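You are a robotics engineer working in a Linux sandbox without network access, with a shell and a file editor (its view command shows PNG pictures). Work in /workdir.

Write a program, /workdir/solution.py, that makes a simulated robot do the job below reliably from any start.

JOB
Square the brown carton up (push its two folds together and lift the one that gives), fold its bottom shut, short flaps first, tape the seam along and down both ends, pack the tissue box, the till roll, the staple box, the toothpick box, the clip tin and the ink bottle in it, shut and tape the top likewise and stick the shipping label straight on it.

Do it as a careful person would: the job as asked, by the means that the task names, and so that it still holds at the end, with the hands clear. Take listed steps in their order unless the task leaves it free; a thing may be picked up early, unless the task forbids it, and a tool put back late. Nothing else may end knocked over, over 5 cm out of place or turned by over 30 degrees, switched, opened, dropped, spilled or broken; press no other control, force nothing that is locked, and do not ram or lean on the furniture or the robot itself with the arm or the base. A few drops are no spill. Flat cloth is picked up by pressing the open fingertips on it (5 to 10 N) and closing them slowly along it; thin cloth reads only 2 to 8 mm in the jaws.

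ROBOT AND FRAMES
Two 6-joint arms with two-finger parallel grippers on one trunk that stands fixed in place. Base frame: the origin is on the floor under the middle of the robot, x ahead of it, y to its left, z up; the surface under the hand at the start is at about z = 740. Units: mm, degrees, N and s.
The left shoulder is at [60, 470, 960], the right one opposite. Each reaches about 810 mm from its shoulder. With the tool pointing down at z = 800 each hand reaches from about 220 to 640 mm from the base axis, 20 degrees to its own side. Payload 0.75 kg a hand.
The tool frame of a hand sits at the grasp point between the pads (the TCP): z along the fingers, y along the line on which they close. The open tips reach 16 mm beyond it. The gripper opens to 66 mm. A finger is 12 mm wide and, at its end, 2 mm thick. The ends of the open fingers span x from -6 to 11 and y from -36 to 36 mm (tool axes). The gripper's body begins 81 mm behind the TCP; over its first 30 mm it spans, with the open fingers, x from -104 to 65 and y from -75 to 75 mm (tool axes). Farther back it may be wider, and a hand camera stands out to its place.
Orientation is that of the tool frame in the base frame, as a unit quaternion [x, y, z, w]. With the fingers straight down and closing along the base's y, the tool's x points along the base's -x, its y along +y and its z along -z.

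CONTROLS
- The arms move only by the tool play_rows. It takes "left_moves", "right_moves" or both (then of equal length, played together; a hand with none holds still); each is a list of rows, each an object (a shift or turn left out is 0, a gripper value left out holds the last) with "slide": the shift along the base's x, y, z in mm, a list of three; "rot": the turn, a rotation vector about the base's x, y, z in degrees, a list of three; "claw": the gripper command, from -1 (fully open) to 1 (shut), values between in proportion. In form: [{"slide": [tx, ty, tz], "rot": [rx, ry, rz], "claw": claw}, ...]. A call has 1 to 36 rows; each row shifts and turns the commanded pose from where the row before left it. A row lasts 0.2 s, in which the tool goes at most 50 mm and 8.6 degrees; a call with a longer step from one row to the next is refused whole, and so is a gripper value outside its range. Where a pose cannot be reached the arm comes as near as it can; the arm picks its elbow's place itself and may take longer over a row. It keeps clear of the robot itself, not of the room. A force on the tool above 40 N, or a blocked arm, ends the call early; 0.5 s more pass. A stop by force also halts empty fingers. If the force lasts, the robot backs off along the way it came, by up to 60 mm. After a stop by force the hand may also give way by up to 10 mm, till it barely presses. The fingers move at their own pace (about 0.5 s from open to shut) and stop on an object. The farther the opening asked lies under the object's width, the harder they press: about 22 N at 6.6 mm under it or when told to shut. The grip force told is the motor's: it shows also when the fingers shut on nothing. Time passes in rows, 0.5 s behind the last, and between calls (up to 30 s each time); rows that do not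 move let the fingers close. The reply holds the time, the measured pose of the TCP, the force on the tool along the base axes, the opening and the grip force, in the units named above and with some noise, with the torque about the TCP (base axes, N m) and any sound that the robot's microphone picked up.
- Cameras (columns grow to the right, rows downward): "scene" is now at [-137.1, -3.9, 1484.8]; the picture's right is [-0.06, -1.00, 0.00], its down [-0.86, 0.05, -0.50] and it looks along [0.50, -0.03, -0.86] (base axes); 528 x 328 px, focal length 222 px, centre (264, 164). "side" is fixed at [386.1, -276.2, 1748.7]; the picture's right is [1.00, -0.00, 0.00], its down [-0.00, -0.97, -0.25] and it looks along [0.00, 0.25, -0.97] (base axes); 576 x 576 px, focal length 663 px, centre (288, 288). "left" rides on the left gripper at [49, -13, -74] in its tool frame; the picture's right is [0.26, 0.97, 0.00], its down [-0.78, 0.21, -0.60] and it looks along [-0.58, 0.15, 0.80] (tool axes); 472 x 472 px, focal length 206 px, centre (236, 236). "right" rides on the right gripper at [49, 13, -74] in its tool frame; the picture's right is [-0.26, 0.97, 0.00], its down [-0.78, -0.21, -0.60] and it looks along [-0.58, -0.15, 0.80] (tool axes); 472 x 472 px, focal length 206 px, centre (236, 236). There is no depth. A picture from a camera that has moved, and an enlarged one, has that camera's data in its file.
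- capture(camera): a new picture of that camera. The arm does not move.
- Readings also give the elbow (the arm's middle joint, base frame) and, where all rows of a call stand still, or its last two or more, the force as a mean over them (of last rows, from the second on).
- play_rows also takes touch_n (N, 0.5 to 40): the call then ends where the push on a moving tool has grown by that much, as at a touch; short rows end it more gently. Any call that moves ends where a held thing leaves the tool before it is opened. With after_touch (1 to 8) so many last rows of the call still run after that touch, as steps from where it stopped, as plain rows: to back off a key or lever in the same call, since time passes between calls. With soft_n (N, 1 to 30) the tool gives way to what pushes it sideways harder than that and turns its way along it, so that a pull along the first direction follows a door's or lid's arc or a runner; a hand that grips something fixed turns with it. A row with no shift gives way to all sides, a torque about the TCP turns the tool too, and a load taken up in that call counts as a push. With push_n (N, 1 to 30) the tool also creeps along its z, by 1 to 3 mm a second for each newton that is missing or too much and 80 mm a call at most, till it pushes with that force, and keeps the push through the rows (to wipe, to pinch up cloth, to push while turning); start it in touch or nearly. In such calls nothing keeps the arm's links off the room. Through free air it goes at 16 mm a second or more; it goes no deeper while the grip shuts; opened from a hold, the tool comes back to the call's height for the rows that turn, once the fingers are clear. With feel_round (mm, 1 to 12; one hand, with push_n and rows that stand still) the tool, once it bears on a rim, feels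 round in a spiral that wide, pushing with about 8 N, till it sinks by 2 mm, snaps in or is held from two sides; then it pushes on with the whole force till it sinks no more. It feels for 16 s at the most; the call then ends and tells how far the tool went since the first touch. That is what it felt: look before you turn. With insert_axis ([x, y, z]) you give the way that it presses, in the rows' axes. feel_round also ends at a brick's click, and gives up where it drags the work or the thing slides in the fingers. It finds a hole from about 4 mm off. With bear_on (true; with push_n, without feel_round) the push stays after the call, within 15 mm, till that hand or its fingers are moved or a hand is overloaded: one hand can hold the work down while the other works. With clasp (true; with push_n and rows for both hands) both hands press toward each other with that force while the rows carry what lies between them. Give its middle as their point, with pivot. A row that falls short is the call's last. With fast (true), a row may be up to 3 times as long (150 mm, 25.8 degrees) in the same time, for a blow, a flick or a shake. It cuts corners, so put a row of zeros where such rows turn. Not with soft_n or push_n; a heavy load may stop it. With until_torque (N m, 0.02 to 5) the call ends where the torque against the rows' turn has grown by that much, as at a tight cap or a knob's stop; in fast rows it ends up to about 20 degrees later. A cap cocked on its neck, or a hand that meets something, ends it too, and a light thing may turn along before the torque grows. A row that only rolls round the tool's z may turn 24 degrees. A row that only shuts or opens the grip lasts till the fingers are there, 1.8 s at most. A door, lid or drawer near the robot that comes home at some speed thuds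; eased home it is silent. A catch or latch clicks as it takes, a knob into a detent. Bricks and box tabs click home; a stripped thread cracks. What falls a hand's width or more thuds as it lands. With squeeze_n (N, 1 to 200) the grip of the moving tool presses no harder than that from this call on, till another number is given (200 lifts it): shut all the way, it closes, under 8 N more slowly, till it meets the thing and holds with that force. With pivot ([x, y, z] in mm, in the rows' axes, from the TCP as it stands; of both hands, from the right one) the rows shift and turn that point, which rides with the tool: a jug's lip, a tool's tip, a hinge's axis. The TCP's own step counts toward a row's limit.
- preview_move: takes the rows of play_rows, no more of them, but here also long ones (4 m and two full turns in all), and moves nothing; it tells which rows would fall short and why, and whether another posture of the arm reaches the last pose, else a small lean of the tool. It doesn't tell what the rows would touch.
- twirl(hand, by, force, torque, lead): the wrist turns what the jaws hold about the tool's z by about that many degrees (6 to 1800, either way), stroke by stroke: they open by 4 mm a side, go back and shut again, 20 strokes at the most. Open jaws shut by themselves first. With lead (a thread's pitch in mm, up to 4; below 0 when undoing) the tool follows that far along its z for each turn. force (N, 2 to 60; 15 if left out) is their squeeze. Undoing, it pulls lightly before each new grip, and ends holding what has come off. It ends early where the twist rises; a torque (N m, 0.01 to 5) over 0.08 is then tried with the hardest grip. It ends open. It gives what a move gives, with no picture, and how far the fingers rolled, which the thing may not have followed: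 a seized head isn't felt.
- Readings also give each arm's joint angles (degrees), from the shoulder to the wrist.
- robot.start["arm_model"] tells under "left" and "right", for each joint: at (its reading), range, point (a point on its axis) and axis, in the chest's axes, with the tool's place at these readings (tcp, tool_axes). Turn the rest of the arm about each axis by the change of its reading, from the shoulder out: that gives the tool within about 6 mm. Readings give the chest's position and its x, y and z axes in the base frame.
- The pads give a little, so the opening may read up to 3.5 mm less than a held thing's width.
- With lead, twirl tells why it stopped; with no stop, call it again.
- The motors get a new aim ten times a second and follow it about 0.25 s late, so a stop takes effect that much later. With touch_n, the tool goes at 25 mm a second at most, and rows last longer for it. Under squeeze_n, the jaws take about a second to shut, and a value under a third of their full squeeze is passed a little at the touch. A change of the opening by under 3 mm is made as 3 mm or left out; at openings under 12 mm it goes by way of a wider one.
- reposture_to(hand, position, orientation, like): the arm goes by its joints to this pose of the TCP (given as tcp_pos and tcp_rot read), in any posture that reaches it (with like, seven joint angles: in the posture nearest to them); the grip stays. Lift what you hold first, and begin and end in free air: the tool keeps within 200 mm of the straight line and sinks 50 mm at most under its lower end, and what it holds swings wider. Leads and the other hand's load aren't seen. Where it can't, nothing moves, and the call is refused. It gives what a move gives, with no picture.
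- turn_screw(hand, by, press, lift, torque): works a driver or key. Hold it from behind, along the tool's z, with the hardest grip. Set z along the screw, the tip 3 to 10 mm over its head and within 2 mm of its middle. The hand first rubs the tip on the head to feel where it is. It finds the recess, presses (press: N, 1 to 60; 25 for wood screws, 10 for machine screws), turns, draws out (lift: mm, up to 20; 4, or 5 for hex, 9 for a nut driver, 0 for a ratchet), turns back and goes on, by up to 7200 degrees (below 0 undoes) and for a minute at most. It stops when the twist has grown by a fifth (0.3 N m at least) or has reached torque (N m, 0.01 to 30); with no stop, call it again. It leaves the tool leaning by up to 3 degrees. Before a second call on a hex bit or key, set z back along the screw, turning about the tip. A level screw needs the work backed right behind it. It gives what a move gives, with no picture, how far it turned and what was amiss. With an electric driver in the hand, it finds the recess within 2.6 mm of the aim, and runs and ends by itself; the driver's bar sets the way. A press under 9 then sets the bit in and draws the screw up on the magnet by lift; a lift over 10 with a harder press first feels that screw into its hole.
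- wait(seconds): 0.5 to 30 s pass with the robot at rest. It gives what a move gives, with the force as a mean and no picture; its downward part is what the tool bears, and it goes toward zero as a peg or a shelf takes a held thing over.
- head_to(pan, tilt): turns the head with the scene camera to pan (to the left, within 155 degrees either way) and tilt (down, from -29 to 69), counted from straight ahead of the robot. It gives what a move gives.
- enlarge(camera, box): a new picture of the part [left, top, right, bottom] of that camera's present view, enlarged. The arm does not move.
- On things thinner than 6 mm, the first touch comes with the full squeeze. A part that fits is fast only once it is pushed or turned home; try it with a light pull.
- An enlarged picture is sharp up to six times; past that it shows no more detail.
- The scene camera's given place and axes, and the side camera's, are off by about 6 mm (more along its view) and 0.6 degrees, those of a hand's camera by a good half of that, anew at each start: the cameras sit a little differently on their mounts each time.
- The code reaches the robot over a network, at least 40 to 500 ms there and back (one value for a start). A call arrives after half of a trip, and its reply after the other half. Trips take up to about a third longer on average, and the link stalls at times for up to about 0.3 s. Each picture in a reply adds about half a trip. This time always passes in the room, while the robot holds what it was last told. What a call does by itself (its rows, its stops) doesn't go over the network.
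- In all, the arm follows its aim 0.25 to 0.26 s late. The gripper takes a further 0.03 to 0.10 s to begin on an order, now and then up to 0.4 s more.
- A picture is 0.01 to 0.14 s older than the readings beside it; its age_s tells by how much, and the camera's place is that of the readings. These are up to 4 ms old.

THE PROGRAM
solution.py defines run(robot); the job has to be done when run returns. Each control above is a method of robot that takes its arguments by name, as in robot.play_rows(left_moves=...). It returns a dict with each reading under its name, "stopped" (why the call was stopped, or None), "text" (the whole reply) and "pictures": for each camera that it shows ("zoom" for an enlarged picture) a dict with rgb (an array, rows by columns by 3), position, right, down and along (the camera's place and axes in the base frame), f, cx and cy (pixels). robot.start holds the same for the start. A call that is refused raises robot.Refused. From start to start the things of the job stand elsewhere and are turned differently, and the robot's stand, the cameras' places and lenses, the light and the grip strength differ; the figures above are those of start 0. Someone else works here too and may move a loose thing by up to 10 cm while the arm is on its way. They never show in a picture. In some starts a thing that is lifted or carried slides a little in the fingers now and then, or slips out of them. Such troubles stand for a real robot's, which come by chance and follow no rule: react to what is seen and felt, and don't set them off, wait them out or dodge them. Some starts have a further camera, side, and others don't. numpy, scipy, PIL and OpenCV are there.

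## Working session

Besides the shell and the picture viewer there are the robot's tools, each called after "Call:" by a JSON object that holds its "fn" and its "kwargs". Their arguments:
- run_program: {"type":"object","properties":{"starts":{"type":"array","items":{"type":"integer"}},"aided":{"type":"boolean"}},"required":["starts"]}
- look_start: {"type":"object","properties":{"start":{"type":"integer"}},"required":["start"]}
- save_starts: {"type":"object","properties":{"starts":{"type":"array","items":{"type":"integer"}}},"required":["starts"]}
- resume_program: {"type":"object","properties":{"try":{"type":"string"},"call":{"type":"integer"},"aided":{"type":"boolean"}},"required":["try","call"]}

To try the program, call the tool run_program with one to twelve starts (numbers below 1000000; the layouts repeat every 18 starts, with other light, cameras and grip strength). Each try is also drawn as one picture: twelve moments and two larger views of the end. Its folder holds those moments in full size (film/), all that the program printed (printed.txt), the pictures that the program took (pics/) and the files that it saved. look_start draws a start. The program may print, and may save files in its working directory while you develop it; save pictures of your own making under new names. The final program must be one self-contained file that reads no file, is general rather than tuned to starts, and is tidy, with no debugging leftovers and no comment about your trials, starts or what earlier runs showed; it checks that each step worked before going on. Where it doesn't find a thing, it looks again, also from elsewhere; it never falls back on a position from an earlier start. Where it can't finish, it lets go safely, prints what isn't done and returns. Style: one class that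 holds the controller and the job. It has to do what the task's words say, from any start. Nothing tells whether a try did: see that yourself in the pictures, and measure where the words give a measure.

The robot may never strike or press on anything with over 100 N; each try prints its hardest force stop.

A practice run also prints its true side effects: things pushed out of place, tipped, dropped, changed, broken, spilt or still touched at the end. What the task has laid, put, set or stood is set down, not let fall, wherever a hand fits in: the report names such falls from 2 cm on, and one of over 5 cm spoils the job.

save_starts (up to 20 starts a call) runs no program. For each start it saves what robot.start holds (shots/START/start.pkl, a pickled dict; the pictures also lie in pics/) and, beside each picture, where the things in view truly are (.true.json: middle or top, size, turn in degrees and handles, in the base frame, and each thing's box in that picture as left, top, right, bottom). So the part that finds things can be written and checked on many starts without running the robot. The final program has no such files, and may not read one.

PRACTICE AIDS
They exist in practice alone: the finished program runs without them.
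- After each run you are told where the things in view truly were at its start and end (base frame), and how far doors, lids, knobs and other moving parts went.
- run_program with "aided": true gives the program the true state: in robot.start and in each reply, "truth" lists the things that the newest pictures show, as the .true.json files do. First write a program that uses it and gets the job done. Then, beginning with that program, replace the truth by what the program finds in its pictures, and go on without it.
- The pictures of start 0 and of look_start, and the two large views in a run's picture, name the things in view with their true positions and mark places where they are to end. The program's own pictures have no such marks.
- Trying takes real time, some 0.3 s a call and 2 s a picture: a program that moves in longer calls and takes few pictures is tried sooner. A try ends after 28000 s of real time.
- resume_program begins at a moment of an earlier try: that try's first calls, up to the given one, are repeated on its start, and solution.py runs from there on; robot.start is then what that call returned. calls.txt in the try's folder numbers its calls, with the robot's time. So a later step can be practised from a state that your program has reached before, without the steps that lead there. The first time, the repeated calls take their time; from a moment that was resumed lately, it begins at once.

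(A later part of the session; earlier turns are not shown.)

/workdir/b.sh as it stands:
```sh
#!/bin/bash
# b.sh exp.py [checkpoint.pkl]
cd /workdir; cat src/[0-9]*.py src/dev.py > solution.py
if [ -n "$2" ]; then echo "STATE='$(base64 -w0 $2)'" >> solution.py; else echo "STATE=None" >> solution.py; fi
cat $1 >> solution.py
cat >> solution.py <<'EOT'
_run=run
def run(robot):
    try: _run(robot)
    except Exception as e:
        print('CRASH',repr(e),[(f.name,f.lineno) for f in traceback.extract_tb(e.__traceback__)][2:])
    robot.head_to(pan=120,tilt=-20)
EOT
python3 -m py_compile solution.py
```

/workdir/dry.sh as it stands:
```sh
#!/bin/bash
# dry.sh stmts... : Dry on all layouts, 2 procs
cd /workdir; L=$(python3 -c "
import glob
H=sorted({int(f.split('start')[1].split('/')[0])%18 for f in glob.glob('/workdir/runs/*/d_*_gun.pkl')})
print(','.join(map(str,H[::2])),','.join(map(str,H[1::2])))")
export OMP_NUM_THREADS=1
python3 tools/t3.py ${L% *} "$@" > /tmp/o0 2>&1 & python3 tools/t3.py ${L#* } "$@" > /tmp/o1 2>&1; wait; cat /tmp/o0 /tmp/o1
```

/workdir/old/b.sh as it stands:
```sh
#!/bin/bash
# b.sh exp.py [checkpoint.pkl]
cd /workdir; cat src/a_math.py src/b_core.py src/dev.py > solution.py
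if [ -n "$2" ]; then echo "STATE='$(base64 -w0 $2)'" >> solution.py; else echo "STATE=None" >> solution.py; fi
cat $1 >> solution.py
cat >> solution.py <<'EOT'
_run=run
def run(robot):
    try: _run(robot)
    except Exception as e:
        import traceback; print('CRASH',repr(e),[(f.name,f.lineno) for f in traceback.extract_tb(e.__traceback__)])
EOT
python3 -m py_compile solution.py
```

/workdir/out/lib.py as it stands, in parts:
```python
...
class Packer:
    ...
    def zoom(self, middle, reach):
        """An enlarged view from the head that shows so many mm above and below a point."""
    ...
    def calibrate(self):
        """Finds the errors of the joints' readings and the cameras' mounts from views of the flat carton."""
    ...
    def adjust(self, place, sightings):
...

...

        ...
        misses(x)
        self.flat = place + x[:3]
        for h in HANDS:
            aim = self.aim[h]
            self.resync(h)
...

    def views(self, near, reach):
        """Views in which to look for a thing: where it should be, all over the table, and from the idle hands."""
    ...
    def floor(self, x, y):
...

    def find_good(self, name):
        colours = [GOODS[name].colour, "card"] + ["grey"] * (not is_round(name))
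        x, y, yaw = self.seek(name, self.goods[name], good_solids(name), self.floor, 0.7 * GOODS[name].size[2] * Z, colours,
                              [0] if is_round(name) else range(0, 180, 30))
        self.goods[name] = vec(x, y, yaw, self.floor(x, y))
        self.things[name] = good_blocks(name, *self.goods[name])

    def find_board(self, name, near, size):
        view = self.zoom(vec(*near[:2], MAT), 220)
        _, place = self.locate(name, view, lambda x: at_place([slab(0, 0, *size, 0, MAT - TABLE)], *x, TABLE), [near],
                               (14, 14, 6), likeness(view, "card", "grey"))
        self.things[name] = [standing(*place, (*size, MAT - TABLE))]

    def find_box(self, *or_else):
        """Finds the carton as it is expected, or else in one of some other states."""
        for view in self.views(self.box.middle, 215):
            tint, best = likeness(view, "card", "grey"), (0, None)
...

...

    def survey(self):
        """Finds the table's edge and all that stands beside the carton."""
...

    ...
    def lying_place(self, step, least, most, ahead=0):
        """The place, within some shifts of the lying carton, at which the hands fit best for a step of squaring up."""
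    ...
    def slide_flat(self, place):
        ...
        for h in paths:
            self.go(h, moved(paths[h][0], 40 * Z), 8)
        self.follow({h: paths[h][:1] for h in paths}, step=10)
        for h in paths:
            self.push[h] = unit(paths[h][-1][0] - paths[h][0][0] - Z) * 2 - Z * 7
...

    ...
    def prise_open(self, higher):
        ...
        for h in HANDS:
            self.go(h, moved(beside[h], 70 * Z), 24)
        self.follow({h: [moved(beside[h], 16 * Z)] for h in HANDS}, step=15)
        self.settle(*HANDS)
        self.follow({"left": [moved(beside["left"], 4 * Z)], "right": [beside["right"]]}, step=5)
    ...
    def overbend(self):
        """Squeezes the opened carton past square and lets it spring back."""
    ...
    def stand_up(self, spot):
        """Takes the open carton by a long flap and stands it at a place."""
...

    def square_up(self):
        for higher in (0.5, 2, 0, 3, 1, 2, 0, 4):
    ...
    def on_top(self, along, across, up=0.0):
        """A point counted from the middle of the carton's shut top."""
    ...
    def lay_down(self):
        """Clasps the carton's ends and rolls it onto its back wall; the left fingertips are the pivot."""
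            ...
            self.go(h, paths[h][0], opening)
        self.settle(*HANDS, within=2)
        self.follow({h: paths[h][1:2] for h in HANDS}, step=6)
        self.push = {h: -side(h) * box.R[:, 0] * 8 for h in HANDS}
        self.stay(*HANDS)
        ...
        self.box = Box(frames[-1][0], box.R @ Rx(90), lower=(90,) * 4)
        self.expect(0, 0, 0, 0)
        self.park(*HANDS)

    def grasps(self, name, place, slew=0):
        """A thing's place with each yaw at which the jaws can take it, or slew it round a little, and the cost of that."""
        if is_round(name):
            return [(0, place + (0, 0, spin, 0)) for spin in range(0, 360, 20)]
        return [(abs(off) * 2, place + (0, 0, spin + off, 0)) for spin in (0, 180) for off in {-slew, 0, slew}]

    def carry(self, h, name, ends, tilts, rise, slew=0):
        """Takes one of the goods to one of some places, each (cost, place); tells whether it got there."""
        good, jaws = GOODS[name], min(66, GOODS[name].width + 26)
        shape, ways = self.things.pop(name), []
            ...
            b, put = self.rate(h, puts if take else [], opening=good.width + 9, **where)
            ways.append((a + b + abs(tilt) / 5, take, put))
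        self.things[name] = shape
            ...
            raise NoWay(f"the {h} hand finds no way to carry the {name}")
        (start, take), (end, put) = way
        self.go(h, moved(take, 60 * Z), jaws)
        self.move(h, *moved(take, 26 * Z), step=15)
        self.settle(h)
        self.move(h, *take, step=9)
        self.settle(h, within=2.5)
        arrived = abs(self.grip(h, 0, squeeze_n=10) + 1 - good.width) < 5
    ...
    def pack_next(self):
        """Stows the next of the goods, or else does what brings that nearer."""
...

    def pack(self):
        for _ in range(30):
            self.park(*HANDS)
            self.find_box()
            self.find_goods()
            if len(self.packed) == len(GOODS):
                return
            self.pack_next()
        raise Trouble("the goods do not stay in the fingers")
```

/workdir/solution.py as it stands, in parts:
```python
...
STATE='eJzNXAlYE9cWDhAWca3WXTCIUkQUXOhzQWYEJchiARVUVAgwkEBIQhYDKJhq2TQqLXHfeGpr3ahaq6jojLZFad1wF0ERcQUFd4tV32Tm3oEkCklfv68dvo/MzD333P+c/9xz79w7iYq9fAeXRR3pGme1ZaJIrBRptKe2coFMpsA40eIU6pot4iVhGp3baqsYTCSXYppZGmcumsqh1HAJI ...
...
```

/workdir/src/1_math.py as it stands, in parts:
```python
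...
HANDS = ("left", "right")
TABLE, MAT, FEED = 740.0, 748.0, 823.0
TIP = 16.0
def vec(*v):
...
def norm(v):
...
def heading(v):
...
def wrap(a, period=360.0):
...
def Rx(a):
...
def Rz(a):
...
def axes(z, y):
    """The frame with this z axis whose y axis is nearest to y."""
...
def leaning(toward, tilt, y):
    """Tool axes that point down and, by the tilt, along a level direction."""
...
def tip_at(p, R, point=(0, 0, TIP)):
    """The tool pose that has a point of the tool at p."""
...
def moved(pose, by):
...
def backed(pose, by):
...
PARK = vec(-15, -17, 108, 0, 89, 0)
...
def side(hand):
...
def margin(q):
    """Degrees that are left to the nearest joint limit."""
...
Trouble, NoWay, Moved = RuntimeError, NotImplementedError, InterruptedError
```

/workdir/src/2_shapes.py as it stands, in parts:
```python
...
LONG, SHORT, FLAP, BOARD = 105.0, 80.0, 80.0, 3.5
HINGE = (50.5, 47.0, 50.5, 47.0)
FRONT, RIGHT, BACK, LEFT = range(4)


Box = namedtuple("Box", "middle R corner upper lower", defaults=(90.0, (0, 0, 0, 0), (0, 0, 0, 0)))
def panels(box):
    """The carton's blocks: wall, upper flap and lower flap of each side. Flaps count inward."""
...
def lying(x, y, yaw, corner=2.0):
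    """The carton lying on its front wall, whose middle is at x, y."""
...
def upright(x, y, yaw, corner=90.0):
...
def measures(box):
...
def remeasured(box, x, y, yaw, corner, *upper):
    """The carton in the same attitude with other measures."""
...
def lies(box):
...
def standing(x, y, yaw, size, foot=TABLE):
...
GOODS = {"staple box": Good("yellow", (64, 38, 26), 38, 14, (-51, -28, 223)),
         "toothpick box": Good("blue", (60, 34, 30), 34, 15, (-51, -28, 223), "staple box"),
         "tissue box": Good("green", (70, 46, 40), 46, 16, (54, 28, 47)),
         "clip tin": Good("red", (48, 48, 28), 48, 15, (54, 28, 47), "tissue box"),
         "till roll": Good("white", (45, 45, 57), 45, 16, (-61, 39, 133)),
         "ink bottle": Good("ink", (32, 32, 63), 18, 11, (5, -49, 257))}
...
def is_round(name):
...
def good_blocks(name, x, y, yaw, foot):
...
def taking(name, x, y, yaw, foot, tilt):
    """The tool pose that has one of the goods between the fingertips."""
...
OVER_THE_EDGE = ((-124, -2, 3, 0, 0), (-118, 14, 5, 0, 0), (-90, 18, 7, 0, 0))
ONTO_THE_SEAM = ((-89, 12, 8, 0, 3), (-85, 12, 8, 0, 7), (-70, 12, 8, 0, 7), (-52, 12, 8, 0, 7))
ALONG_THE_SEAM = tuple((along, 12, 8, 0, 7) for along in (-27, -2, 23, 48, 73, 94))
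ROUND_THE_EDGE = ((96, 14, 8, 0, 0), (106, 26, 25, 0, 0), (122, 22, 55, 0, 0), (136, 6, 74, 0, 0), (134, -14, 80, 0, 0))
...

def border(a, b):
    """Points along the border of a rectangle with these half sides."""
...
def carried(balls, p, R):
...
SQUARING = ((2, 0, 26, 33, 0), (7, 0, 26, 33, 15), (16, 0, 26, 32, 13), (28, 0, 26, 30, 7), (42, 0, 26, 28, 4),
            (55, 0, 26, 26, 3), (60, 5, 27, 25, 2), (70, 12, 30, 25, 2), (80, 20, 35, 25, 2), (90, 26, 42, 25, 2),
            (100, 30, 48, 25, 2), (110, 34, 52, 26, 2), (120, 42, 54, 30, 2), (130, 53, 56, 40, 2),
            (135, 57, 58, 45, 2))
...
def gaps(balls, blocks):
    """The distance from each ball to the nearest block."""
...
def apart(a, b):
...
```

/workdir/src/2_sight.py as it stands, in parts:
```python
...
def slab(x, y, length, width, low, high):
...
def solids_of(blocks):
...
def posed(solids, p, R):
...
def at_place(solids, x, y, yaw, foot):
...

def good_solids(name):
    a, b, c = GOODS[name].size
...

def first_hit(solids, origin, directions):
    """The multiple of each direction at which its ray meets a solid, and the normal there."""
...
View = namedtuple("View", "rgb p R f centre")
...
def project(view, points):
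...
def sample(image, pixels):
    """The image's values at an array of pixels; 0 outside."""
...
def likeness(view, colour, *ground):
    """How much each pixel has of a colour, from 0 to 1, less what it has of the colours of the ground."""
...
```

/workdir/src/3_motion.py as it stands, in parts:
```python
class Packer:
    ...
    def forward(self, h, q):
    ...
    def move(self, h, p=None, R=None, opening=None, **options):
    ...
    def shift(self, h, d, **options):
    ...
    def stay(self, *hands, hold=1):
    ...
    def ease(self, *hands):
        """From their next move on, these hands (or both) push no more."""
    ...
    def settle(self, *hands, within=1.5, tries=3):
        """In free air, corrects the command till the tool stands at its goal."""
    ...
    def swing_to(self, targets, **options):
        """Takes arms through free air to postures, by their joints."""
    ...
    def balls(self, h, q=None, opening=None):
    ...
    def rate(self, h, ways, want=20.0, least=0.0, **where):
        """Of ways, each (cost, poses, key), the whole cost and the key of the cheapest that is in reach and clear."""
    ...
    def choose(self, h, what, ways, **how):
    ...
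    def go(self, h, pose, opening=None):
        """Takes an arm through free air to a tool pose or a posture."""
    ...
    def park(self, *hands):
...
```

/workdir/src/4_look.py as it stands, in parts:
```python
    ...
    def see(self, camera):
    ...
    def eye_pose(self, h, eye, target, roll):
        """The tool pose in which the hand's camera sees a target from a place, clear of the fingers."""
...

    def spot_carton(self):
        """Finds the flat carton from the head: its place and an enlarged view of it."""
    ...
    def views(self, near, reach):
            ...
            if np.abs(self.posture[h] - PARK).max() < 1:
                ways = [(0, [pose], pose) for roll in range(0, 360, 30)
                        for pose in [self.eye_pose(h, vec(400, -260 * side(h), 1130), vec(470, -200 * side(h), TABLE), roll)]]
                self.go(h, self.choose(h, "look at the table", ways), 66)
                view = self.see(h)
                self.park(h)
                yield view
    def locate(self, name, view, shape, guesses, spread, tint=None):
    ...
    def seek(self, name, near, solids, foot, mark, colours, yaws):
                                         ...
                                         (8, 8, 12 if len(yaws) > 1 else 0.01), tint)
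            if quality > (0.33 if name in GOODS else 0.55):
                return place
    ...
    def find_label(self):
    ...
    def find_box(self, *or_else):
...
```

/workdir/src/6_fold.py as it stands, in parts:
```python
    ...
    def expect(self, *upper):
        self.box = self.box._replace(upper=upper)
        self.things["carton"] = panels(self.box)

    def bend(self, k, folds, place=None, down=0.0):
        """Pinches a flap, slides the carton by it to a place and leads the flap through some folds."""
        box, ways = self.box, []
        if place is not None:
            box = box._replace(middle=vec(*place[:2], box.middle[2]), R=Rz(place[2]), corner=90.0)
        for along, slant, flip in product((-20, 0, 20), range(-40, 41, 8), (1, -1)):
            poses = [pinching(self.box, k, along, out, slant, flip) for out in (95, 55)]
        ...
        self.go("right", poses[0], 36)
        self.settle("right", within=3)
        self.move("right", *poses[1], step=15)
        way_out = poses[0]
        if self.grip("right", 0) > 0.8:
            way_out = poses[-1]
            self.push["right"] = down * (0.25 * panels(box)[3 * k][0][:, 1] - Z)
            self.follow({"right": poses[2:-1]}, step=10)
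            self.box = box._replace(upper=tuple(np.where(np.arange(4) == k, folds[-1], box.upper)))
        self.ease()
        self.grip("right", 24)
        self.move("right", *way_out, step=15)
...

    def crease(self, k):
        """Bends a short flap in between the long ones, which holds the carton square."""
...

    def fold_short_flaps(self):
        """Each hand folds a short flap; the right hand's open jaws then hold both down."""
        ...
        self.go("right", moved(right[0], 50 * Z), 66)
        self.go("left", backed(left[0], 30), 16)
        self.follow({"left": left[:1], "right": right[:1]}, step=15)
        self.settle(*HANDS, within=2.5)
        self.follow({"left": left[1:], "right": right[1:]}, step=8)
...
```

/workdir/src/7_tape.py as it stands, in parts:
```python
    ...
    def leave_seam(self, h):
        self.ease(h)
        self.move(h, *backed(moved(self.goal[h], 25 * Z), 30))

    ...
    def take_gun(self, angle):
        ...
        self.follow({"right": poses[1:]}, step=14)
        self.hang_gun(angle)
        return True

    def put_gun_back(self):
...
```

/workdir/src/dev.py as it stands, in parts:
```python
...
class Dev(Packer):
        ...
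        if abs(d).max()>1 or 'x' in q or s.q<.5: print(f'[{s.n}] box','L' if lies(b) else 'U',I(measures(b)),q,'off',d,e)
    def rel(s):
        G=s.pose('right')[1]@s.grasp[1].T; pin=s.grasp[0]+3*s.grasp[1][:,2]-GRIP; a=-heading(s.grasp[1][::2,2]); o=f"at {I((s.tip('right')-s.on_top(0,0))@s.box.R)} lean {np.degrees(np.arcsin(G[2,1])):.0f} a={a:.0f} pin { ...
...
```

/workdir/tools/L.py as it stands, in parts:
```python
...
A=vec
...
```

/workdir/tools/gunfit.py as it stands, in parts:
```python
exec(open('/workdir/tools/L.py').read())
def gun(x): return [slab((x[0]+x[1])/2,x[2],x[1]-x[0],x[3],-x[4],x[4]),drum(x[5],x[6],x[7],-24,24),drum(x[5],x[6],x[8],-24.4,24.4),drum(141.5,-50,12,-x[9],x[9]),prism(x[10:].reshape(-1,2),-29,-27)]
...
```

```bash
cd /workdir && python3 - <<'EOF'
import re
def sub(f,a,b,n=1):
    s=open(f).read(); assert s.count(a)>=1,(f,a); open(f,'w').write(s.replace(a,b) if n==0 else s.replace(a,b,n))
sub('src/2_shapes.py','ONTO_THE_SEAM = ((-89, 12, 8, 0, 3), (-85, 12, 8, 0, 7), (-70, 12, 8, 0, 7), (-52, 12, 8, 0, 7))\nALONG_THE_SEAM = tuple((along, 12, 8, 0, 7) for along in (-27, -2, 23, 48, 73, 94))',
 'ONTO_THE_SEAM = ((-89, 12, 8, 0, 3), (-85, 12, 8, 0, 7), (-75, 12, 8, 0, 7))\nALONG_THE_SEAM = tuple((along, 12, 8, 0, 7) for along in range(-56, 95, 25))')
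sub('src/2_sight.py','''def good_solids(name):''','''def drooping(p, R, aside, ahead, yaw, *droops):
    """The label as it hangs from fingertips at p, R: three strips, each with its own droop."""
    strips, p = [], p + R @ (aside, 0, 0)
    for k, droop in enumerate(droops):
        S = R @ Rz(yaw) @ Rx(-droop)
        p = p + S[:, 1] * (38 if k else 38 - PINCH + ahead)
        strips += posed([slab(0, -19, 76, 38, 0, 0.2)], p, S)
    return strips


def good_solids(name):''')
sub('src/2_shapes.py','''def border(a, b):''','''# The label: how deep it is pinched, the fingertips' way off the feeder, and their way along and over the carton's top.
PINCH = 16
PEELING = ((0, 0, 35), (0, -20, 60), (0, -60, 100))
LAYING = ((-29, 80), (-29, 56), (-35, 40), (-39, 25), (-40, 14))


def border(a, b):''')
sub('src/4_look.py','''                ways = [(0, [pose], pose) for roll in range(0, 360, 30)
                        for pose in [self.eye_pose(h, vec(400, -260 * side(h), 1130), vec(470, -200 * side(h), TABLE), roll)]]
                self.go(h, self.choose(h, "look at the table", ways), 66)
                view = self.see(h)
''','''                view = self.glance(h, vec(400, -260 * side(h), 1130), vec(470, -200 * side(h), TABLE))
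''')
sub('src/4_look.py','''    def spot_carton(self):''','''    def glance(self, h, eye, target):
        ways = [(0, [pose], pose) for roll in range(0, 360, 30) for pose in [self.eye_pose(h, eye, target, roll)]]
        self.go(h, self.choose(h, "have a look", ways), 66)
        return self.see(h)

    def spot_carton(self):''')
sub('src/4_look.py','quality > (0.33 if name in GOODS else 0.55)','quality > {"label": 0.6, "tape gun": 0.45}.get(name, 0.33)')
EOF
cat > src/9_label.py <<'EOF'

    # ---- the label ----

    def plan_label(self):
        """The left hand's poses for peeling and for laying the label, and the label's place on a long flap."""
        start, ways = vec(*self.label[:2], FEED) + Rz(self.label[2]) @ (0, PINCH - 57, 0), []
        for skew, flip in product(range(-70, 71, 10), (1, -1)):
            peels, lays = [], []
            for dip in (10, 15, 20):
                pose = tip_at(start, leaning(Rz(self.label[2] + skew) @ Y, 90 - dip, flip * Z))
                poses = [backed(pose, 35), pose] + [moved(pose, Rz(self.label[2]) @ by) for by in PEELING]
                peels.append((abs(dip - 15), poses, poses))
            for spin, across in product((-90, 90), (-40, 40)):
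                p, R = self.on_top(0, across), self.box.R @ Rz(spin)
                poses = [tip_at(p + R @ (0, *at), R @ Rx(-20) @ axes(Rz(skew) @ Y, flip * Z)) for at in LAYING]
                lays.append((across / 20, poses + [backed(poses[-1], 45)], (poses, p, R)))
            a, peel = self.rate("left", peels, want=14, least=2, opening=20, touching=("label",))
            b, lay = self.rate("left", lays, want=14, least=2, opening=12, touching=("carton",))
            ways.append((a + b + (skew / 12) ** 2, peel, lay))
        return min(ways, key=lambda way: way[0])

    def find_held_label(self, p, R):
        """How far the label in the left hand is beside a place on the carton and turned from it, as the right hand sees it."""
        view, tip, box = self.see("right"), self.tip("left"), self.box
        quality, x = self.locate("carton", view, lambda x: drooping(tip, R, *x),
                                 [(0, 0, yaw, 25, 35, 38) for yaw in range(-24, 25, 8)], (4, 4, 4, 5, 6, 8), likeness(view, "white", "card"))
        print('held label', round(quality, 2), x)
        q, y = self.locate("carton", view, lambda x: solids_of(panels(remeasured(box, *x))), [measures(box)], (5, 5, 2, *[0.01] * 5), likeness(view, "card", "grey"))
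        print('box', round(q, 2), y - measures(box))
        self.dump('label', view=view, tip=tip, R=R, x=x, box=tuple(remeasured(box, *y)))
        return (tip - p) @ R[:, 0] + x[0], x[2]

    def dab(self, pose):
        self.move("right", *moved(pose, 14 * Z), step=15)
        self.move("right", *pose, step=5)
        self.push["right"] = -8 * Z
        self.stay("right", hold=2)

    def stick_label(self):
        self.find_label()
        self.find_box()
        cost, peel, (lay, p, R) = self.plan_label()
        self.go("left", peel[0], 20)
        self.settle("left")
        self.move("left", *peel[1], step=8)
        self.settle("left")
        self.grip("left", 0)
        self.follow({"left": peel[2:]}, step=10)
        self.held["left"] = carried(np.array([(x, y, -0.7 * y, 16) for x in (-25, 25) for y in (25, 50, 75)]),
                                    vec(0, 0, TIP), lay[0][1].T @ R)
        self.go("left", lay[0])
        self.settle("left")
        self.held["left"], ways = np.zeros((0, 4)), []
        for tilt, flip in product(range(-40, 41, 8), (1, -1)):
            S = leaning(-R[:, 1], tilt, -flip * R[:, 0])
            poses = [tip_at(p + R @ at, S) for at in ((0, 80, 100), (0, 38, 0))]
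            ways.append((abs(tilt - 20) / 4 - 10 * flip, poses, poses))
        over, press = self.choose("right", "the label", ways, opening=40, touching=("carton",))
        self.go("right", over, 40)
        self.save('hover')
        for _ in range(2):
            aside, yaw = self.find_held_label(p, R)
            print('aside', aside, 'yaw', yaw); self.ts('shipping label')
            lay = [tip_at(q + S[:, 2] * TIP - aside * R[:, 0], Rz(-yaw) @ S) for q, S in lay]
            self.move("left", *lay[0])
            self.settle("left", within=1)
        self.follow({"left": lay[1:]}, step=5)
        self.dab(press)
        self.grip("left", 12)
        self.follow({"left": [backed(lay[-1], 45), moved(backed(lay[-1], 70), 60 * Z)]}, step=8)
        for back in (38, 76):
            self.ease()
            self.shift("right", 14 * Z)
            self.dab(moved(press, -back * R[:, 1]))
        self.leave_seam("right")
        self.park(*HANDS)
EOF
cat > e.py <<'EOF'
def run(robot):
    b=Dev(robot,STATE); b.stick_label(); b.peek('scene',b.on_top(0,0),130); b.ts('shipping label'); b.find_box()
EOF
./b.sh e.py runs/100_start10/ck_689.pkl
```

```text
(no output)
```

Call:
{"fn": "resume_program", "kwargs": {"try": "100_start10", "call": 689, "aided": true}}

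```text
start 10: the program ran to its end; ended at 1356 s after 49 calls; force stops 0; side effects: none; picture: runs/101_start10/film.png
truly, at the start (base frame, mm): tissue box middle [453.0, 236.0, 768.0], turned 7.0 degrees; brown carton inside top [436.0, -119.0, 823.0], turned -101.0 degrees; till roll middle [473.0, 81.0, 776.0], turned -83.0 degrees; staple box middle [357.0, 224.0, 761.0], turned 7.0 degrees; toothpick box middle [377.0, 69.0, 763.0], turned 7.0 degrees; clip tin middle [367.0, 146.0, 762.0], turned -83.0 degrees; ink bottle middle [463.0, 159.0, 779.0], turned -83.0 degrees; shipping label middle [577.0, 173.0, 823.0], turned -83.0 degrees; brown carton left bottom flap middle [399.0, -86.0, 748.0], turned to 0.0 degrees (shut 90.0, open 0.0); brown carton front bottom flap middle [390.0, -110.0, 742.0], turned to 0.0 degrees (shut 90.0, open 0.0); goods board middle [498.0, 163.0, 744.0], turned -83.0 degrees; brown carton left wall middle [485.0, -103.0, 748.0], turned to 2.0 degrees (shut 90.0, open 0.0); brown carton back bottom flap middle [359.0, -267.0, 751.0], turned to 0.0 degrees (shut 90.0, open 0.0); brown carton back wall middle [449.0, -285.0, 751.0], turned to 178.0 degrees (shut 90.0, open 0.0); label feeder middle [603.0, 176.0, 785.0], turned -83.0 degrees; brown carton left top flap middle [570.0, -120.0, 748.0], turned to 0.0 degrees (shut 90.0, open 0.0)
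truly, at the end (base frame, mm): brown carton middle [458.0, -179.0, 792.0], turned -96.0 degrees; shipping label middle [422.0, -170.0, 845.0], turned 173.0 degrees; red tape gun middle [429.0, -471.0, 777.0], turned -11.0 degrees; tape gun board middle [441.0, -483.0, 744.0], turned -99.0 degrees; brown carton right wall middle [365.0, -275.0, 792.0], turned to 91.1 degrees (shut 90.0, open 0.0); brown carton right top flap middle [371.0, -235.0, 839.0], turned to 90.0 degrees (shut 90.0, open 0.0); brown carton back top flap middle [336.0, -163.0, 843.0], turned to 90.2 degrees (shut 90.0, open 0.0); brown carton front top flap middle [417.0, -175.0, 843.0], turned to 90.3 degrees (shut 90.0, open 0.0)
truly, parts that move: brown carton left bottom flap turns from 90 (shut) to 0 (open) degrees: 0 at the start, 0 to 0 on the way, 0 at the end; brown carton front bottom flap turns from 90 (shut) to 0 (open) degrees: 0 at the start, 0 to 0 on the way, 0 at the end; brown carton left wall turns from 90 (shut) to 0 (open) degrees: 2 at the start, 2 to 91.1 on the way, 91.1 at the end; brown carton back bottom flap turns from 90 (shut) to 0 (open) degrees: 0 at the start, 0 to 0 on the way, 0 at the end; brown carton back wall turns from 90 (shut) to 0 (open) degrees: 178 at the start, 88.9 to 178 on the way, 88.9 at the end; brown carton left top flap turns from 90 (shut) to 0 (open) degrees: 0 at the start, 0 to 90 on the way, 90 at the end; brown carton back top flap turns from 90 (shut) to 0 (open) degrees: 90.3 at the start, 90.2 to 90.3 on the way, 90.2 at the end; brown carton front top flap turns from 90 (shut) to 0 (open) degrees: 90.3 at the start, 90.3 to 90.3 on the way, 90.3 at the end
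```

```bash
cd /workdir; cut -c1-250 runs/101_start10/log.txt; ls runs/101_start10/pics; python3 tools/mont.py 3 1 $(ls runs/101_start10/pics/*right.png | sort -V | tail -2) $(ls runs/101_start10/pics/*zoom.png | sort -V | tail -2 | head -1)
```

```text
[690] label [583 166 276] q=0.66 moved 10 err [ 6 -8 -1] z 822 tilt 0
[699] grip left 0.0 31.0
CHECKPOINT 708 hover t=1308
held label 0.61 [ 3.8 -4.7  0.5 30.8 35.2 28.8]
box 0.32 [-4.1 -3.5  1.4  0.   0.   0.  -0.   0. ]
aside 5.115623756378009 yaw 0.4762397017764157
       {'name': 'shipping label', 'centre': [419.0, -174.0, 896.0], 'yaw': 174.0, 'tilt': 35, 'foot_top_z': [866.0, 926.0]}
held label 0.65 [ 2.3  5.2 -1.4 32.6 31.6 54.8]
box 0.3 [-3.9 -0.9  1.6 -0.  -0.  -0.  -0.  -0. ]
aside -3.0396078657426218 yaw -1.4157134314220081
       {'name': 'shipping label', 'centre': [426.0, -175.0, 902.0], 'yaw': 172.0, 'tilt': 34, 'foot_top_z': [872.0, 931.0]}
       {'name': 'shipping label', 'centre': [422.0, -170.0, 845.0], 'yaw': 173.0, 'tilt': 0, 'foot_top_z': [844.0, 845.0]}
[737] box U [ 380 -173  -97   89   82   91   92   89] q=0.56x5 off [-1 -2 -1  0] err [ 3 -4 -1  0 -8  1  2 -1] dz -0
771_zoom.json
771_zoom.png
772_zoom.json
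772_zoom.png
773_zoom.json
773_zoom.png
792_right.json
792_right.png
797_right.json
797_right.png
819_zoom.json
819_zoom.png
820_zoom.json
820_zoom.png
```

View /workdir/out/m.png

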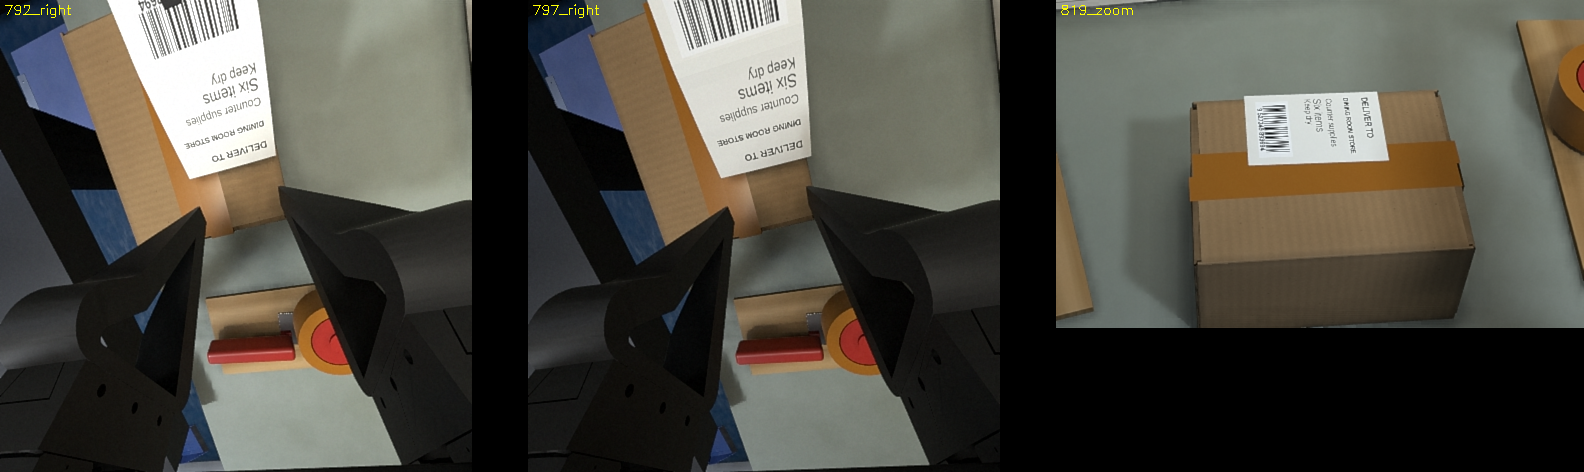

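```bash
cd /workdir && cp -r src old/src_v3 && python3 - <<'EOF'
def sub(f,a,b,n=1):
    s=open(f).read(); assert s.count(a)>=1,(f,a); open(f,'w').write(s.replace(a,b) if n==0 else s.replace(a,b,n))
def cut(f,a,b,new):
    s=open(f).read(); i=s.index(a); j=s.index(b,i) if b else len(s); open(f,'w').write(s[:i]+new+s[j:])
open('tools/ed.py','w').write('''def sub(f,a,b,n=1):
    f='/workdir/src/'+f+'.py'; s=open(f).read(); assert s.count(a)>=1,(f,a); open(f,'w').write(s.replace(a,b) if n==0 else s.replace(a,b,n))
def cut(f,a,b,new):
    f='/workdir/src/'+f+'.py'; s=open(f).read(); i=s.index(a); j=s.index(b,i+1) if b else len(s); open(f,'w').write(s[:i]+new+s[j:])
''')
exec(open('tools/ed.py').read())
cut('4_look','    def find_good(self, name):','    def find_board','''    def find_good(self, name):
        x, y, yaw = self.seek(name, self.goods[name], good_solids(name), self.floor, 0.7 * GOODS[name].size[2] * Z,
                              good_colours(name), [0] if is_round(name) else range(0, 180, 30))
        self.goods[name] = vec(x, y, yaw, self.floor(x, y))
        self.things[name] = good_blocks(name, *self.goods[name])

    def look_closer(self, h, name):
        """How far one of the goods is off its known place, as the hand over it sees it."""
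        view, (*place, foot) = self.see(h), self.goods[name]
        quality, x = self.locate(name, view, lambda x: at_place(good_solids(name), *x, foot), [place],
                                 (5, 5, 0.01 if is_round(name) else 4), likeness(view, *good_colours(name)))
        if quality < 0.3 or norm(x - place) > 16:
            raise Moved(f"the {name} has been moved")
        return np.r_[x - place, 0]

''')
sub('2_sight','def first_hit(','''def good_colours(name):
    return [GOODS[name].colour, "card"] + ["grey"] * (not is_round(name))


def first_hit(''')
cut('4_look','    def find_box(self','    def survey','''    def fit_box(self, view, box, shifts=(0,), spread=(12, 12, 5, 5, 6)):
        guesses = [measures(box) + (x, y, 0, 0, 0, 0, 0, 0) for x, y in product(shifts, shifts)]
        quality, x = self.locate("carton", view, lambda x: solids_of(panels(remeasured(box, *x))), guesses,
                                 (*spread[:4], *[0.01 if lies(box) else spread[4]] * 4), likeness(view, "card", "grey"))
        return quality, remeasured(box, *x)

    def find_box(self, *or_else):
        """Finds the carton as it is expected, or else in one of some other states."""
        for view in self.views(self.box.middle, 215):
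            for shifts in ((-8, 8), (-100, -50, 0, 50, 100)):
                quality, box = max((self.fit_box(view, box, shifts) for box in (self.box, *or_else)), key=lambda found: found[0])
                if quality > 0.42:
                    self.box = box
                    return self.expect(*box.upper)
        raise Trouble("the carton is not to be seen")

    def find_flat(self, *corners):
        self.box = lying(*self.flat, self.box.corner)
        self.find_box(*(lying(*self.flat, corner) for corner in corners))
        self.flat = vec(*panels(self.box)[0][1][:2], heading(self.box.R[:, 0]))

    def make_sure(self, name, find):
        """Looks again at a thing that a hand is about to touch."""
        was = self.things[name]
        find()
        if np.median([norm(a[1] - b[1]) for a, b in zip(was, self.things[name])]) > 8:
            raise Moved(f"the {name} has been moved")

''')
sub('4_look','        self.flat = place + x[:3]\n','        self.flat = place + x[:3]\n        self.box = lying(*self.flat)\n')

# squaring
sub('5_square','''            self.go(h, moved(paths[h][0], 40 * Z), 8)
''','''            self.go(h, moved(paths[h][0], 40 * Z), 8)
        self.make_sure("carton", self.find_flat)
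''')
sub('5_square','''            self.go(h, moved(beside[h], 70 * Z), 24)
''','''            self.go(h, moved(beside[h], 70 * Z), 24)
        self.make_sure("carton", self.find_box)
''')
sub('5_square','''        self.settle("right", within=3)
        self.move("right", *poses[1], step=12)
''','''        self.settle("right", within=3)
        self.make_sure("carton", self.find_box)
        self.move("right", *poses[1], step=12)
''')
sub('5_square','''        self.things["carton"] = panels(self.box)

    def work_place(self, best=(385, -168)):''','''        self.find_box(box)

    def work_place(self, best=FOLDING_PLACE):''')
cut('5_square','    def square_up(self):',None,'''    def place_flat(self):
        for _ in range(5):
            place = self.lying_place(SQUARING[0], (-220, -80, -15), (40, 80, 35))
            if norm((place - self.flat) * (1, 1, 3)) < 9:
                break
            self.slide_flat(place)
            self.find_flat()

    def stand_at(self, best):
        for _ in range(4):
            with suppress(Moved):
                self.stand_up(self.work_place(best))
            if not lies(self.box):
                return
        raise Trouble("the carton does not stand")

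    def square_up(self):
        self.find_flat()
        for higher in (0.5, 2, 0, 3, 1, 2, 0, 4):
            with suppress(Moved):
                self.place_flat()
                if self.prise_open(higher):
                    self.overbend()
            self.find_flat(2, 20, 50)
            if self.box.corner > 60:
                return self.stand_at(FOLDING_PLACE)
        raise Trouble("the flat carton does not give")
''')
sub('2_shapes','FRONT, RIGHT, BACK, LEFT = range(4)\n','FRONT, RIGHT, BACK, LEFT = range(4)\nFOLDING_PLACE, PACKING_PLACE = (385, -168), (420, -400)\n')

# folding
sub('6_fold','def bend(self, k, folds, place=None, down=0.0):','def bend(self, k, folds, place):')
sub('6_fold','''        box, ways = self.box, []
        if place is not None:
            box = box._replace(middle=vec(*place[:2], box.middle[2]), R=Rz(place[2]), corner=90.0)
''','''        box, ways = self.box._replace(middle=vec(*place[:2], self.box.middle[2]), R=Rz(place[2]), corner=90.0), []
''')
sub('6_fold','''        self.settle("right", within=3)
        self.move("right", *poses[1], step=15)
''','''        self.settle("right", within=3)
        self.make_sure("carton", self.find_box)
        self.move("right", *poses[1], step=15)
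''')
sub('6_fold','''            self.push["right"] = down * (0.25 * panels(box)[3 * k][0][:, 1] - Z)
''','')
sub('6_fold','''        self.ease()
        self.grip("right", 24)''','''        self.grip("right", 24)''')
cut('6_fold','    def crease(self, k):','    def fold_short_flaps','''    def crease(self):
        """Bends the short flaps in between the long ones, which holds the carton square."""
        for k in (LEFT, RIGHT) * 3:
            if self.box.upper[k] < 14:
                with suppress(Moved):
                    self.bend(k, (15, 35, 56, 28), self.work_place())

    def bring(self, best):
        """Slides the standing carton to its place for some work, unless it is there."""
        for _ in range(4):
            place = self.work_place(best)
            if norm((measures(self.box)[:3] - place) * (1, 1, 3)) < 22:
                break
            with suppress(Moved):
                self.bend(LEFT, [self.box.upper[LEFT]], place)

''')
sub('6_fold','''        self.go("left", backed(left[0], 30), 16)
''','''        self.go("left", backed(left[0], 30), 16)
        self.make_sure("carton", self.find_box)
''')
open('src/6_fold.py','a').write('''
    def shut(self):
        if max(self.box.lower) < 45:
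            self.crease()
        for _ in range(3):
            self.bring(FOLDING_PLACE)
            with suppress(Moved):
                self.fold_short_flaps()
                break
        self.find_box()
        self.fold_long_flaps()
        self.find_box()
''')

# taping
sub('7_tape','''        self.settle("right", within=3)
        self.move("right", *poses[0], step=12)
        self.settle("right")
        if not 17 < self.grip("right", 0) < 26:
            return False
''','''        self.settle("right", within=3)
        self.make_sure("tape gun", self.find_gun)
        self.move("right", *poses[0], step=12)
        self.settle("right")
        if not 17 < self.grip("right", 0) < 26:
            self.grip("right", 60)
            self.move("right", *backed(poses[0], 70))
            self.find_gun()
            raise Moved("the fingers miss the tape gun's handle")
''')
sub('7_tape','''        self.hang_gun(angle)
        return True
''','''        self.hang_gun(angle)
''')
sub('7_tape','''        self.leave_seam("right")
        return angle
''','''        self.leave_seam("right")
        return angle

    def bare_length(self):
        """How many mm of the seam and of the ends' upper parts show no tape."""
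        bare = 0
        for out in (0, -1, 1):
            if out:
                h, marks = HANDS[out > 0], [self.on_top(out * (LONG + BOARD), 0, -down) for down in range(12, 41, 2)]
                view = self.glance(h, self.on_top(out * 220, -40, 90), marks[-1])
                self.park(h)
            else:
                view, marks = self.zoom(self.on_top(0, 0), 130), [self.on_top(along, 0) for along in range(-100, 101, 2)]
            across = np.array(marks)[:, None] + np.outer((-12, -6, 6, 12), self.box.R[:, 1])
            seen = sample(likeness(view, "tape"), project(view, across)).mean(1)
            print('tape', out, ''.join(str(int(9 * s)) for s in seen)); self.dump('tape', view=view, marks=across)
            bare += 2 * (seen < 0.3).sum()
        return bare

    def tape(self):
        for _ in range(1):
            angle = self.get_ready()
            self.attempt(self.take_gun, angle)
            self.find_box()
            self.tape_seam()
            self.leave_seam("left")
            self.put_gun_back()
            self.park(*HANDS)
            self.find_box()
            if self.bare_length() < 10:
                return
''')
sub('7_tape','''        self.ease(h)
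        self.move(h, *backed(moved(self.goal[h], 25 * Z), 30))''','''        if self.push[h].any():
            self.ease(h)
            self.move(h, *backed(moved(self.goal[h], 25 * Z), 30))''')

# packing
sub('8_pack','''        self.settle(*HANDS, within=2)
''','''        self.settle(*HANDS, within=2)
        self.make_sure("carton", self.find_box)
''')
sub('8_pack','''        self.expect(0, 0, 0, 0)
        self.park(*HANDS)
''','''        self.expect(0, 0, 0, 0)
        self.park(*HANDS)
        self.find_box(box)

    def turn_over(self):
        for _ in range(4):
            with suppress(Moved):
                self.lay_down()
            if lies(self.box):
                return self.stand_at(PACKING_PLACE)
        raise Trouble("the carton does not turn over")
''')
sub('8_pack','ways.append((a + b + abs(tilt) / 5, take, put))','ways.append((a + b + abs(tilt) / 5, take, put, tilt))')
sub('8_pack','''        (start, take), (end, put) = way
        self.go(h, moved(take, 60 * Z), jaws)
        self.move(h, *moved(take, 26 * Z), step=15)
        self.settle(h)
        self.move(h, *take, step=9)
''','''        (start, take), (end, put), tilt = way
        self.go(h, moved(take, 60 * Z), jaws)
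        self.move(h, *moved(take, 40 * Z), step=15)
        start = start + self.look_closer(h, name)
        take = taking(name, *start, tilt)
        self.move(h, *moved(take, 24 * Z), step=15)
        self.settle(h)
        self.move(h, *take, step=9)
''')
cut('8_pack','    def pack(self):',None,'''    def pack(self):
        for _ in range(30):
            self.park(*HANDS)
            self.find_box()
            if len(self.packed) == len(GOODS):
                self.things = {name: blocks for name, blocks in self.things.items() if name not in GOODS}
                return
            self.bring(PACKING_PLACE)
            for name in GOODS.keys() - self.packed:
                self.find_good(name)
            with suppress(Moved):
                self.pack_next()
        raise Trouble("the goods do not stay in the fingers")
''')
cut('9_label','    def find_held_label','    def dab','''    def find_held_label(self, p, R):
        """How far the label in the left hand is beside its place on the carton and turned from it, as the right hand sees it."""
        view, tip = self.see("right"), self.tip("left")
        quality, x = self.locate("carton", view, lambda x: drooping(tip, R, *x), [(0, 0, yaw, 30, 34, 38) for yaw in range(-24, 25, 8)],
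                                 (4, 4, 4, 5, 6, 8), likeness(view, "white", "card"))
        if quality < 0.4:
            raise Moved("the label is not in the hand")
        box = self.fit_box(view, self.box, spread=(4, 4, 0.01, 0.01, 0.01))[1]
        print('held label', round(quality, 2), x, box.middle - self.box.middle); self.dump('label', view=view, tip=tip, R=R, x=x, box=tuple(box))
        return (tip - p + self.box.middle - box.middle) @ R[:, 0] + x[0], x[2]

''')
cut('9_label','        self.save(','        self.follow({"left": lay[1:]}','''        aside, yaw = self.find_held_label(p, R)
        lay = [tip_at(tcp + S[:, 2] * TIP - aside * R[:, 0], Rz(-yaw) @ S) for tcp, S in lay]
        self.move("left", *lay[0])
        self.settle("left", within=1)
''')
sub('9_label','(0, 80, 100)','(0, 58, 110)')
sub('9_label','''        self.settle("left")
        self.move("left", *peel[1], step=8)''','''        self.settle("left")
        self.make_sure("label", self.find_label)
        self.move("left", *peel[1], step=8)''')
sub('9_label','''        return min(ways, key=lambda way: way[0])
''','''        cost, peel, lay = min(ways, key=lambda way: way[0])
        if cost == np.inf:
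            raise NoWay("the left hand finds no way to bring the label to the carton")
        return peel, *lay
''')
sub('9_label','cost, peel, (lay, p, R) = self.plan_label()','peel, lay, p, R = self.plan_label()')
open('src/9_label.py','a').write('''
    # ---- the job ----

    def attempt(self, step, *args):
        """Takes a step; and again if the thing that it is about has moved."""
        for _ in range(3):
            with suppress(Moved):
                return step(*args)
        return step(*args)

    def get_bearings(self):
        self.swing_to({h: PARK for h in HANDS})
        self.calibrate()
        self.survey()

    def label_box(self):
        self.attempt(self.stick_label)
''')
sub('dev','    def rel(s):','''    def look_closer(s,h,name):
        st=s.state()
        try: d=super().look_closer(h,name); print(f'[{s.n}] closer',h,name,d[:3],s.qs()); return d
        except Moved: print(f'[{s.n}] closer',h,name,'MOVED',s.qs()); raise
        finally: s.keep('closer',st,h,name)
    def make_sure(s,name,f):
        try: super().make_sure(name,f)
        except Moved: print(f'[{s.n}] MOVED',name); raise
    def rel(s):''')
EOF
cat > full.py <<'EOF'
def run(robot):
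    b=Dev(robot,STATE)
    S=['get_bearings','square_up','shut','tape','turn_over','pack','shut','tape','label_box']
    for k in range(b.__dict__.get('stage',0),len(S)):
        b.stage=k
        if k: b.save(S[k])
        getattr(b,S[k])()
    b.peek('scene',b.on_top(0,0),130); print('ALL DONE')
EOF
cat tools/lay.py | head -0; ./b.sh full.py
```

```text
(no output)
```

```bash
cd /workdir && ls shots | tr '\n' ' '; ls runs/*/d_*_gun.pkl | wc -l; cat > tools/lay.py <<'EOF'
exec(open('/workdir/tools/L.py').read())
EDGE=[234,266,230,256,324,240,254,284,270,240,238,276,268,288,242,258,304,256]
def truth(n):
    for f in sorted(glob.glob('/workdir/runs/*/d_*_gun.pkl')):
        if int(f.split('start')[1].split('/')[0])%18==n: return pickle.load(open(f,'rb'))['known']
HAVE=sorted({int(f.split('start')[1].split('/')[0])%18 for f in glob.glob('/workdir/runs/*/d_*_gun.pkl')})
class Dry(Packer):
    def __init__(s,n):
        class R: start=pickle.load(open(f'/workdir/shots/{n}/start.pkl','rb'))
        s.dry=False; super().__init__(R); s.dry=True; s.known=K=truth(n); s.jaw={h:66 for h in HANDS}; s.log=[]; s.no=n
        for h in HANDS: s.posture[h]=PARK.copy(); s.goal[h]=s.forward(h,PARK)
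        t=K['brown carton inside']; s.flat=A(*(t['top']+Rz(t['yaw'])[:,1]*45)[:2],t['yaw']); s.edge=EDGE[n]; s.box=lying(*s.flat)
        m=A(*s.flat[:2],0)+Rz(s.flat[2])[:,0]*80; s.things['sheet']=[standing(m[0]+330,m[1],0,(200,600,400))]
        at=lambda n:A(*K[n]['centre'][:2],K[n]['yaw'])
        s.gun=s.gun_home=at('red tape gun'); s.label=at('shipping label'); s.find_gun(); s.find_label()
        for a,b in(('gun board','tape gun board'),('goods board',)*2):
            if b in K: t=K[b]; s.things[a]=[(Rz(t['yaw']),A(*t['centre']),A(*t['size'])/2)]
        for g in GOODS: s.goods[g]=at(g); s.find_good(g)
    def seek(s,name,near,*a): return near[:3]
    def look_closer(s,h,n): return np.zeros(4)
    def find_held_label(s,*a): return 0,0
    def see(s,c): return View(np.zeros((9,9,3),np.float32),A(0,0,0),np.eye(3),9,A(4,4))
    def zoom(s,*a): return s.see(0)
    def dump(s,*a,**k): pass
    def joints(s,h): return s.posture[h] if s.dry else super().joints(h)
    def opening(s,h): return s.jaw[h]
    def play(s,postures,jaws=None,hold=0,**o):
        s.jaw.update({h:o or s.width for h,o in (jaws or {}).items()})
        for k in range(len(next(iter(postures.values())))):
            for h in postures: s.posture[h]=postures[h][k]
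            s.log.append((dict(s.posture),dict(s.jaw),{h:s.balls(h) for h in HANDS}))
        for h in postures: s.goal[h]=s.forward(h,s.posture[h])
    def slide_flat(s,p): f=s.flat; super().slide_flat(p); s.note+=f' slide{np.round(s.flat-f).astype(int)}'
    def span(s): return max(super().span(),371) if s.tip('right')[2]<760 else super().span()
    note=''; width=2
    def report(s,tag='',skip=('carton','tape gun','table',*GOODS)):
        o=f'{s.no:2d} {tag}'
        for h in HANDS:
            qs=[l[0][h] for l in s.log]; k=int(np.argmin([min(margin(q),q[2]-24,abs(q[4])) for q in qs])); q=qs[k]
            B=[l[2][h] for l in s.log]
            c=min((gaps(np.vstack([x[16:] for x in B]),bs).min(),nm[:7]) for nm,bs in s.things.items() if nm not in skip)
            o+=f' | {h[0]} sl {min(margin(q),q[2]-24,abs(q[4])):3.0f} cl {c[0]:3.0f} {c[1]:7s}'
        d=[apart(*(l[2][h] for h in HANDS)) for l in s.log]
        print(' '.join(o.split()),f'arms {min(d):.0f}',s.note); s.log=[]; s.note=''
    def find_box(s,*a): s.things['carton']=panels(s.box)
    def find_grasp(s): pass
    def bare_length(s):
        import io,contextlib
        with contextlib.redirect_stdout(io.StringIO()): super().bare_length()
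        return 0
    def carry(s,h,n,*a,**k):
        s.width=GOODS[n].width
        try: r=super().carry(h,n,*a,**k)
        finally: s.width=2
        s.note+=f' {h[0]}:{n[:3]}'; return r
    def swivel(s,n): super().swivel(n); s.note+=f' SW:{n[:3]}'
    def bottom(s): s.box=upright(*s.work_place(),76); s.find_box()
    def packing(s): s.box=Box(A(*s.work_place(PACKING_PLACE)[:2],792.25),Rz(-95),90,(0,0,0,0),(90,)*4); s.find_box()
    def top(s,f=0):
        for n in GOODS: s.things.pop(n,0)
        s.box=Box(A(*s.work_place()[:2],792.25),Rz(-95),90,(f,)*4,(90,)*4); s.find_box(); s.note=f'{s.box.middle[:2]}'
    def take_gun(s,a): s.width=22; r=super().take_gun(a); s.width=2; return r
    def plan_label(s):
        r=super().plan_label(); s.note+=f" skew {wrap(heading(r[0][1][1][:,2])-s.label[2]-90):.0f} dir {heading(r[3][:,1]):.0f} v {(r[2]-s.box.middle)@s.box.R[:,1]:.0f}"; return r
EOF
cat > tools/t3.py <<'EOF'
exec(open('/workdir/tools/lay.py').read())
import traceback
for n in map(int,sys.argv[1].split(',')) if sys.argv[1]!='all' else HAVE:
    b=Dry(n)
    for f in sys.argv[2:]:
        try: exec(f.lstrip('-'))
        except Trouble as e: print(n,f,'FAIL',e,[x.name for x in traceback.extract_tb(e.__traceback__)][2:],b.note[:150]); break
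        if b.log and f[0]!='-': b.report(f[2:9])
        b.log=[]; b.note=''
EOF
time ./dry.sh -'b.top(90)' 'b.label_box()'
```

```text
0 1 10 11 12 13 14 15 16 17 2 3 4 5 6 7 8 9 17
0 label_b | l sl 1 cl 38 goods b | r sl 36 cl 117 trunk arms 46  skew 0 dir -95 v -40
2 label_b | l sl 21 cl 28 goods b | r sl 36 cl 117 trunk arms 46  skew 0 dir -95 v -40
4 b.label_box() FAIL the left hand finds no way to bring the label to the carton ['label_box', 'attempt', 'stick_label', 'plan_label', 'plan_label'] 
6 label_b | l sl 22 cl 28 goods b | r sl 36 cl 117 trunk arms 46  skew 0 dir -95 v -40
8 label_b | l sl 16 cl 28 goods b | r sl 36 cl 117 trunk arms 46  skew 0 dir -95 v -40
10 label_b | l sl 22 cl 28 goods b | r sl 36 cl 117 trunk arms 46  skew 0 dir -95 v -40
13 label_b | l sl 17 cl 20 label | r sl 37 cl 130 trunk arms 52  skew 40 dir -95 v -40
1 label_b | l sl 22 cl 28 goods b | r sl 36 cl 117 trunk arms 46  skew 0 dir -95 v -40
3 label_b | l sl 25 cl 28 goods b | r sl 36 cl 117 trunk arms 46  skew 0 dir -95 v -40
5 label_b | l sl 4 cl 20 label | r sl 36 cl 117 trunk arms 52  skew 40 dir -95 v -40
7 label_b | l sl 9 cl 37 label | r sl 37 cl 130 trunk arms 44  skew -10 dir -95 v -40
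9 label_b | l sl 4 cl 3 trunk | r sl 36 cl 117 trunk arms 32  skew 70 dir -95 v -40
11 label_b | l sl 4 cl 20 label | r sl 37 cl 121 trunk arms 52  skew 40 dir -95 v -40
16 label_b | l sl 18 cl 4 label | r sl 37 cl 146 trunk arms 46  skew 0 dir -95 v -40
real	0m9.060s
user	0m16.382s
sys	0m0.390s
```

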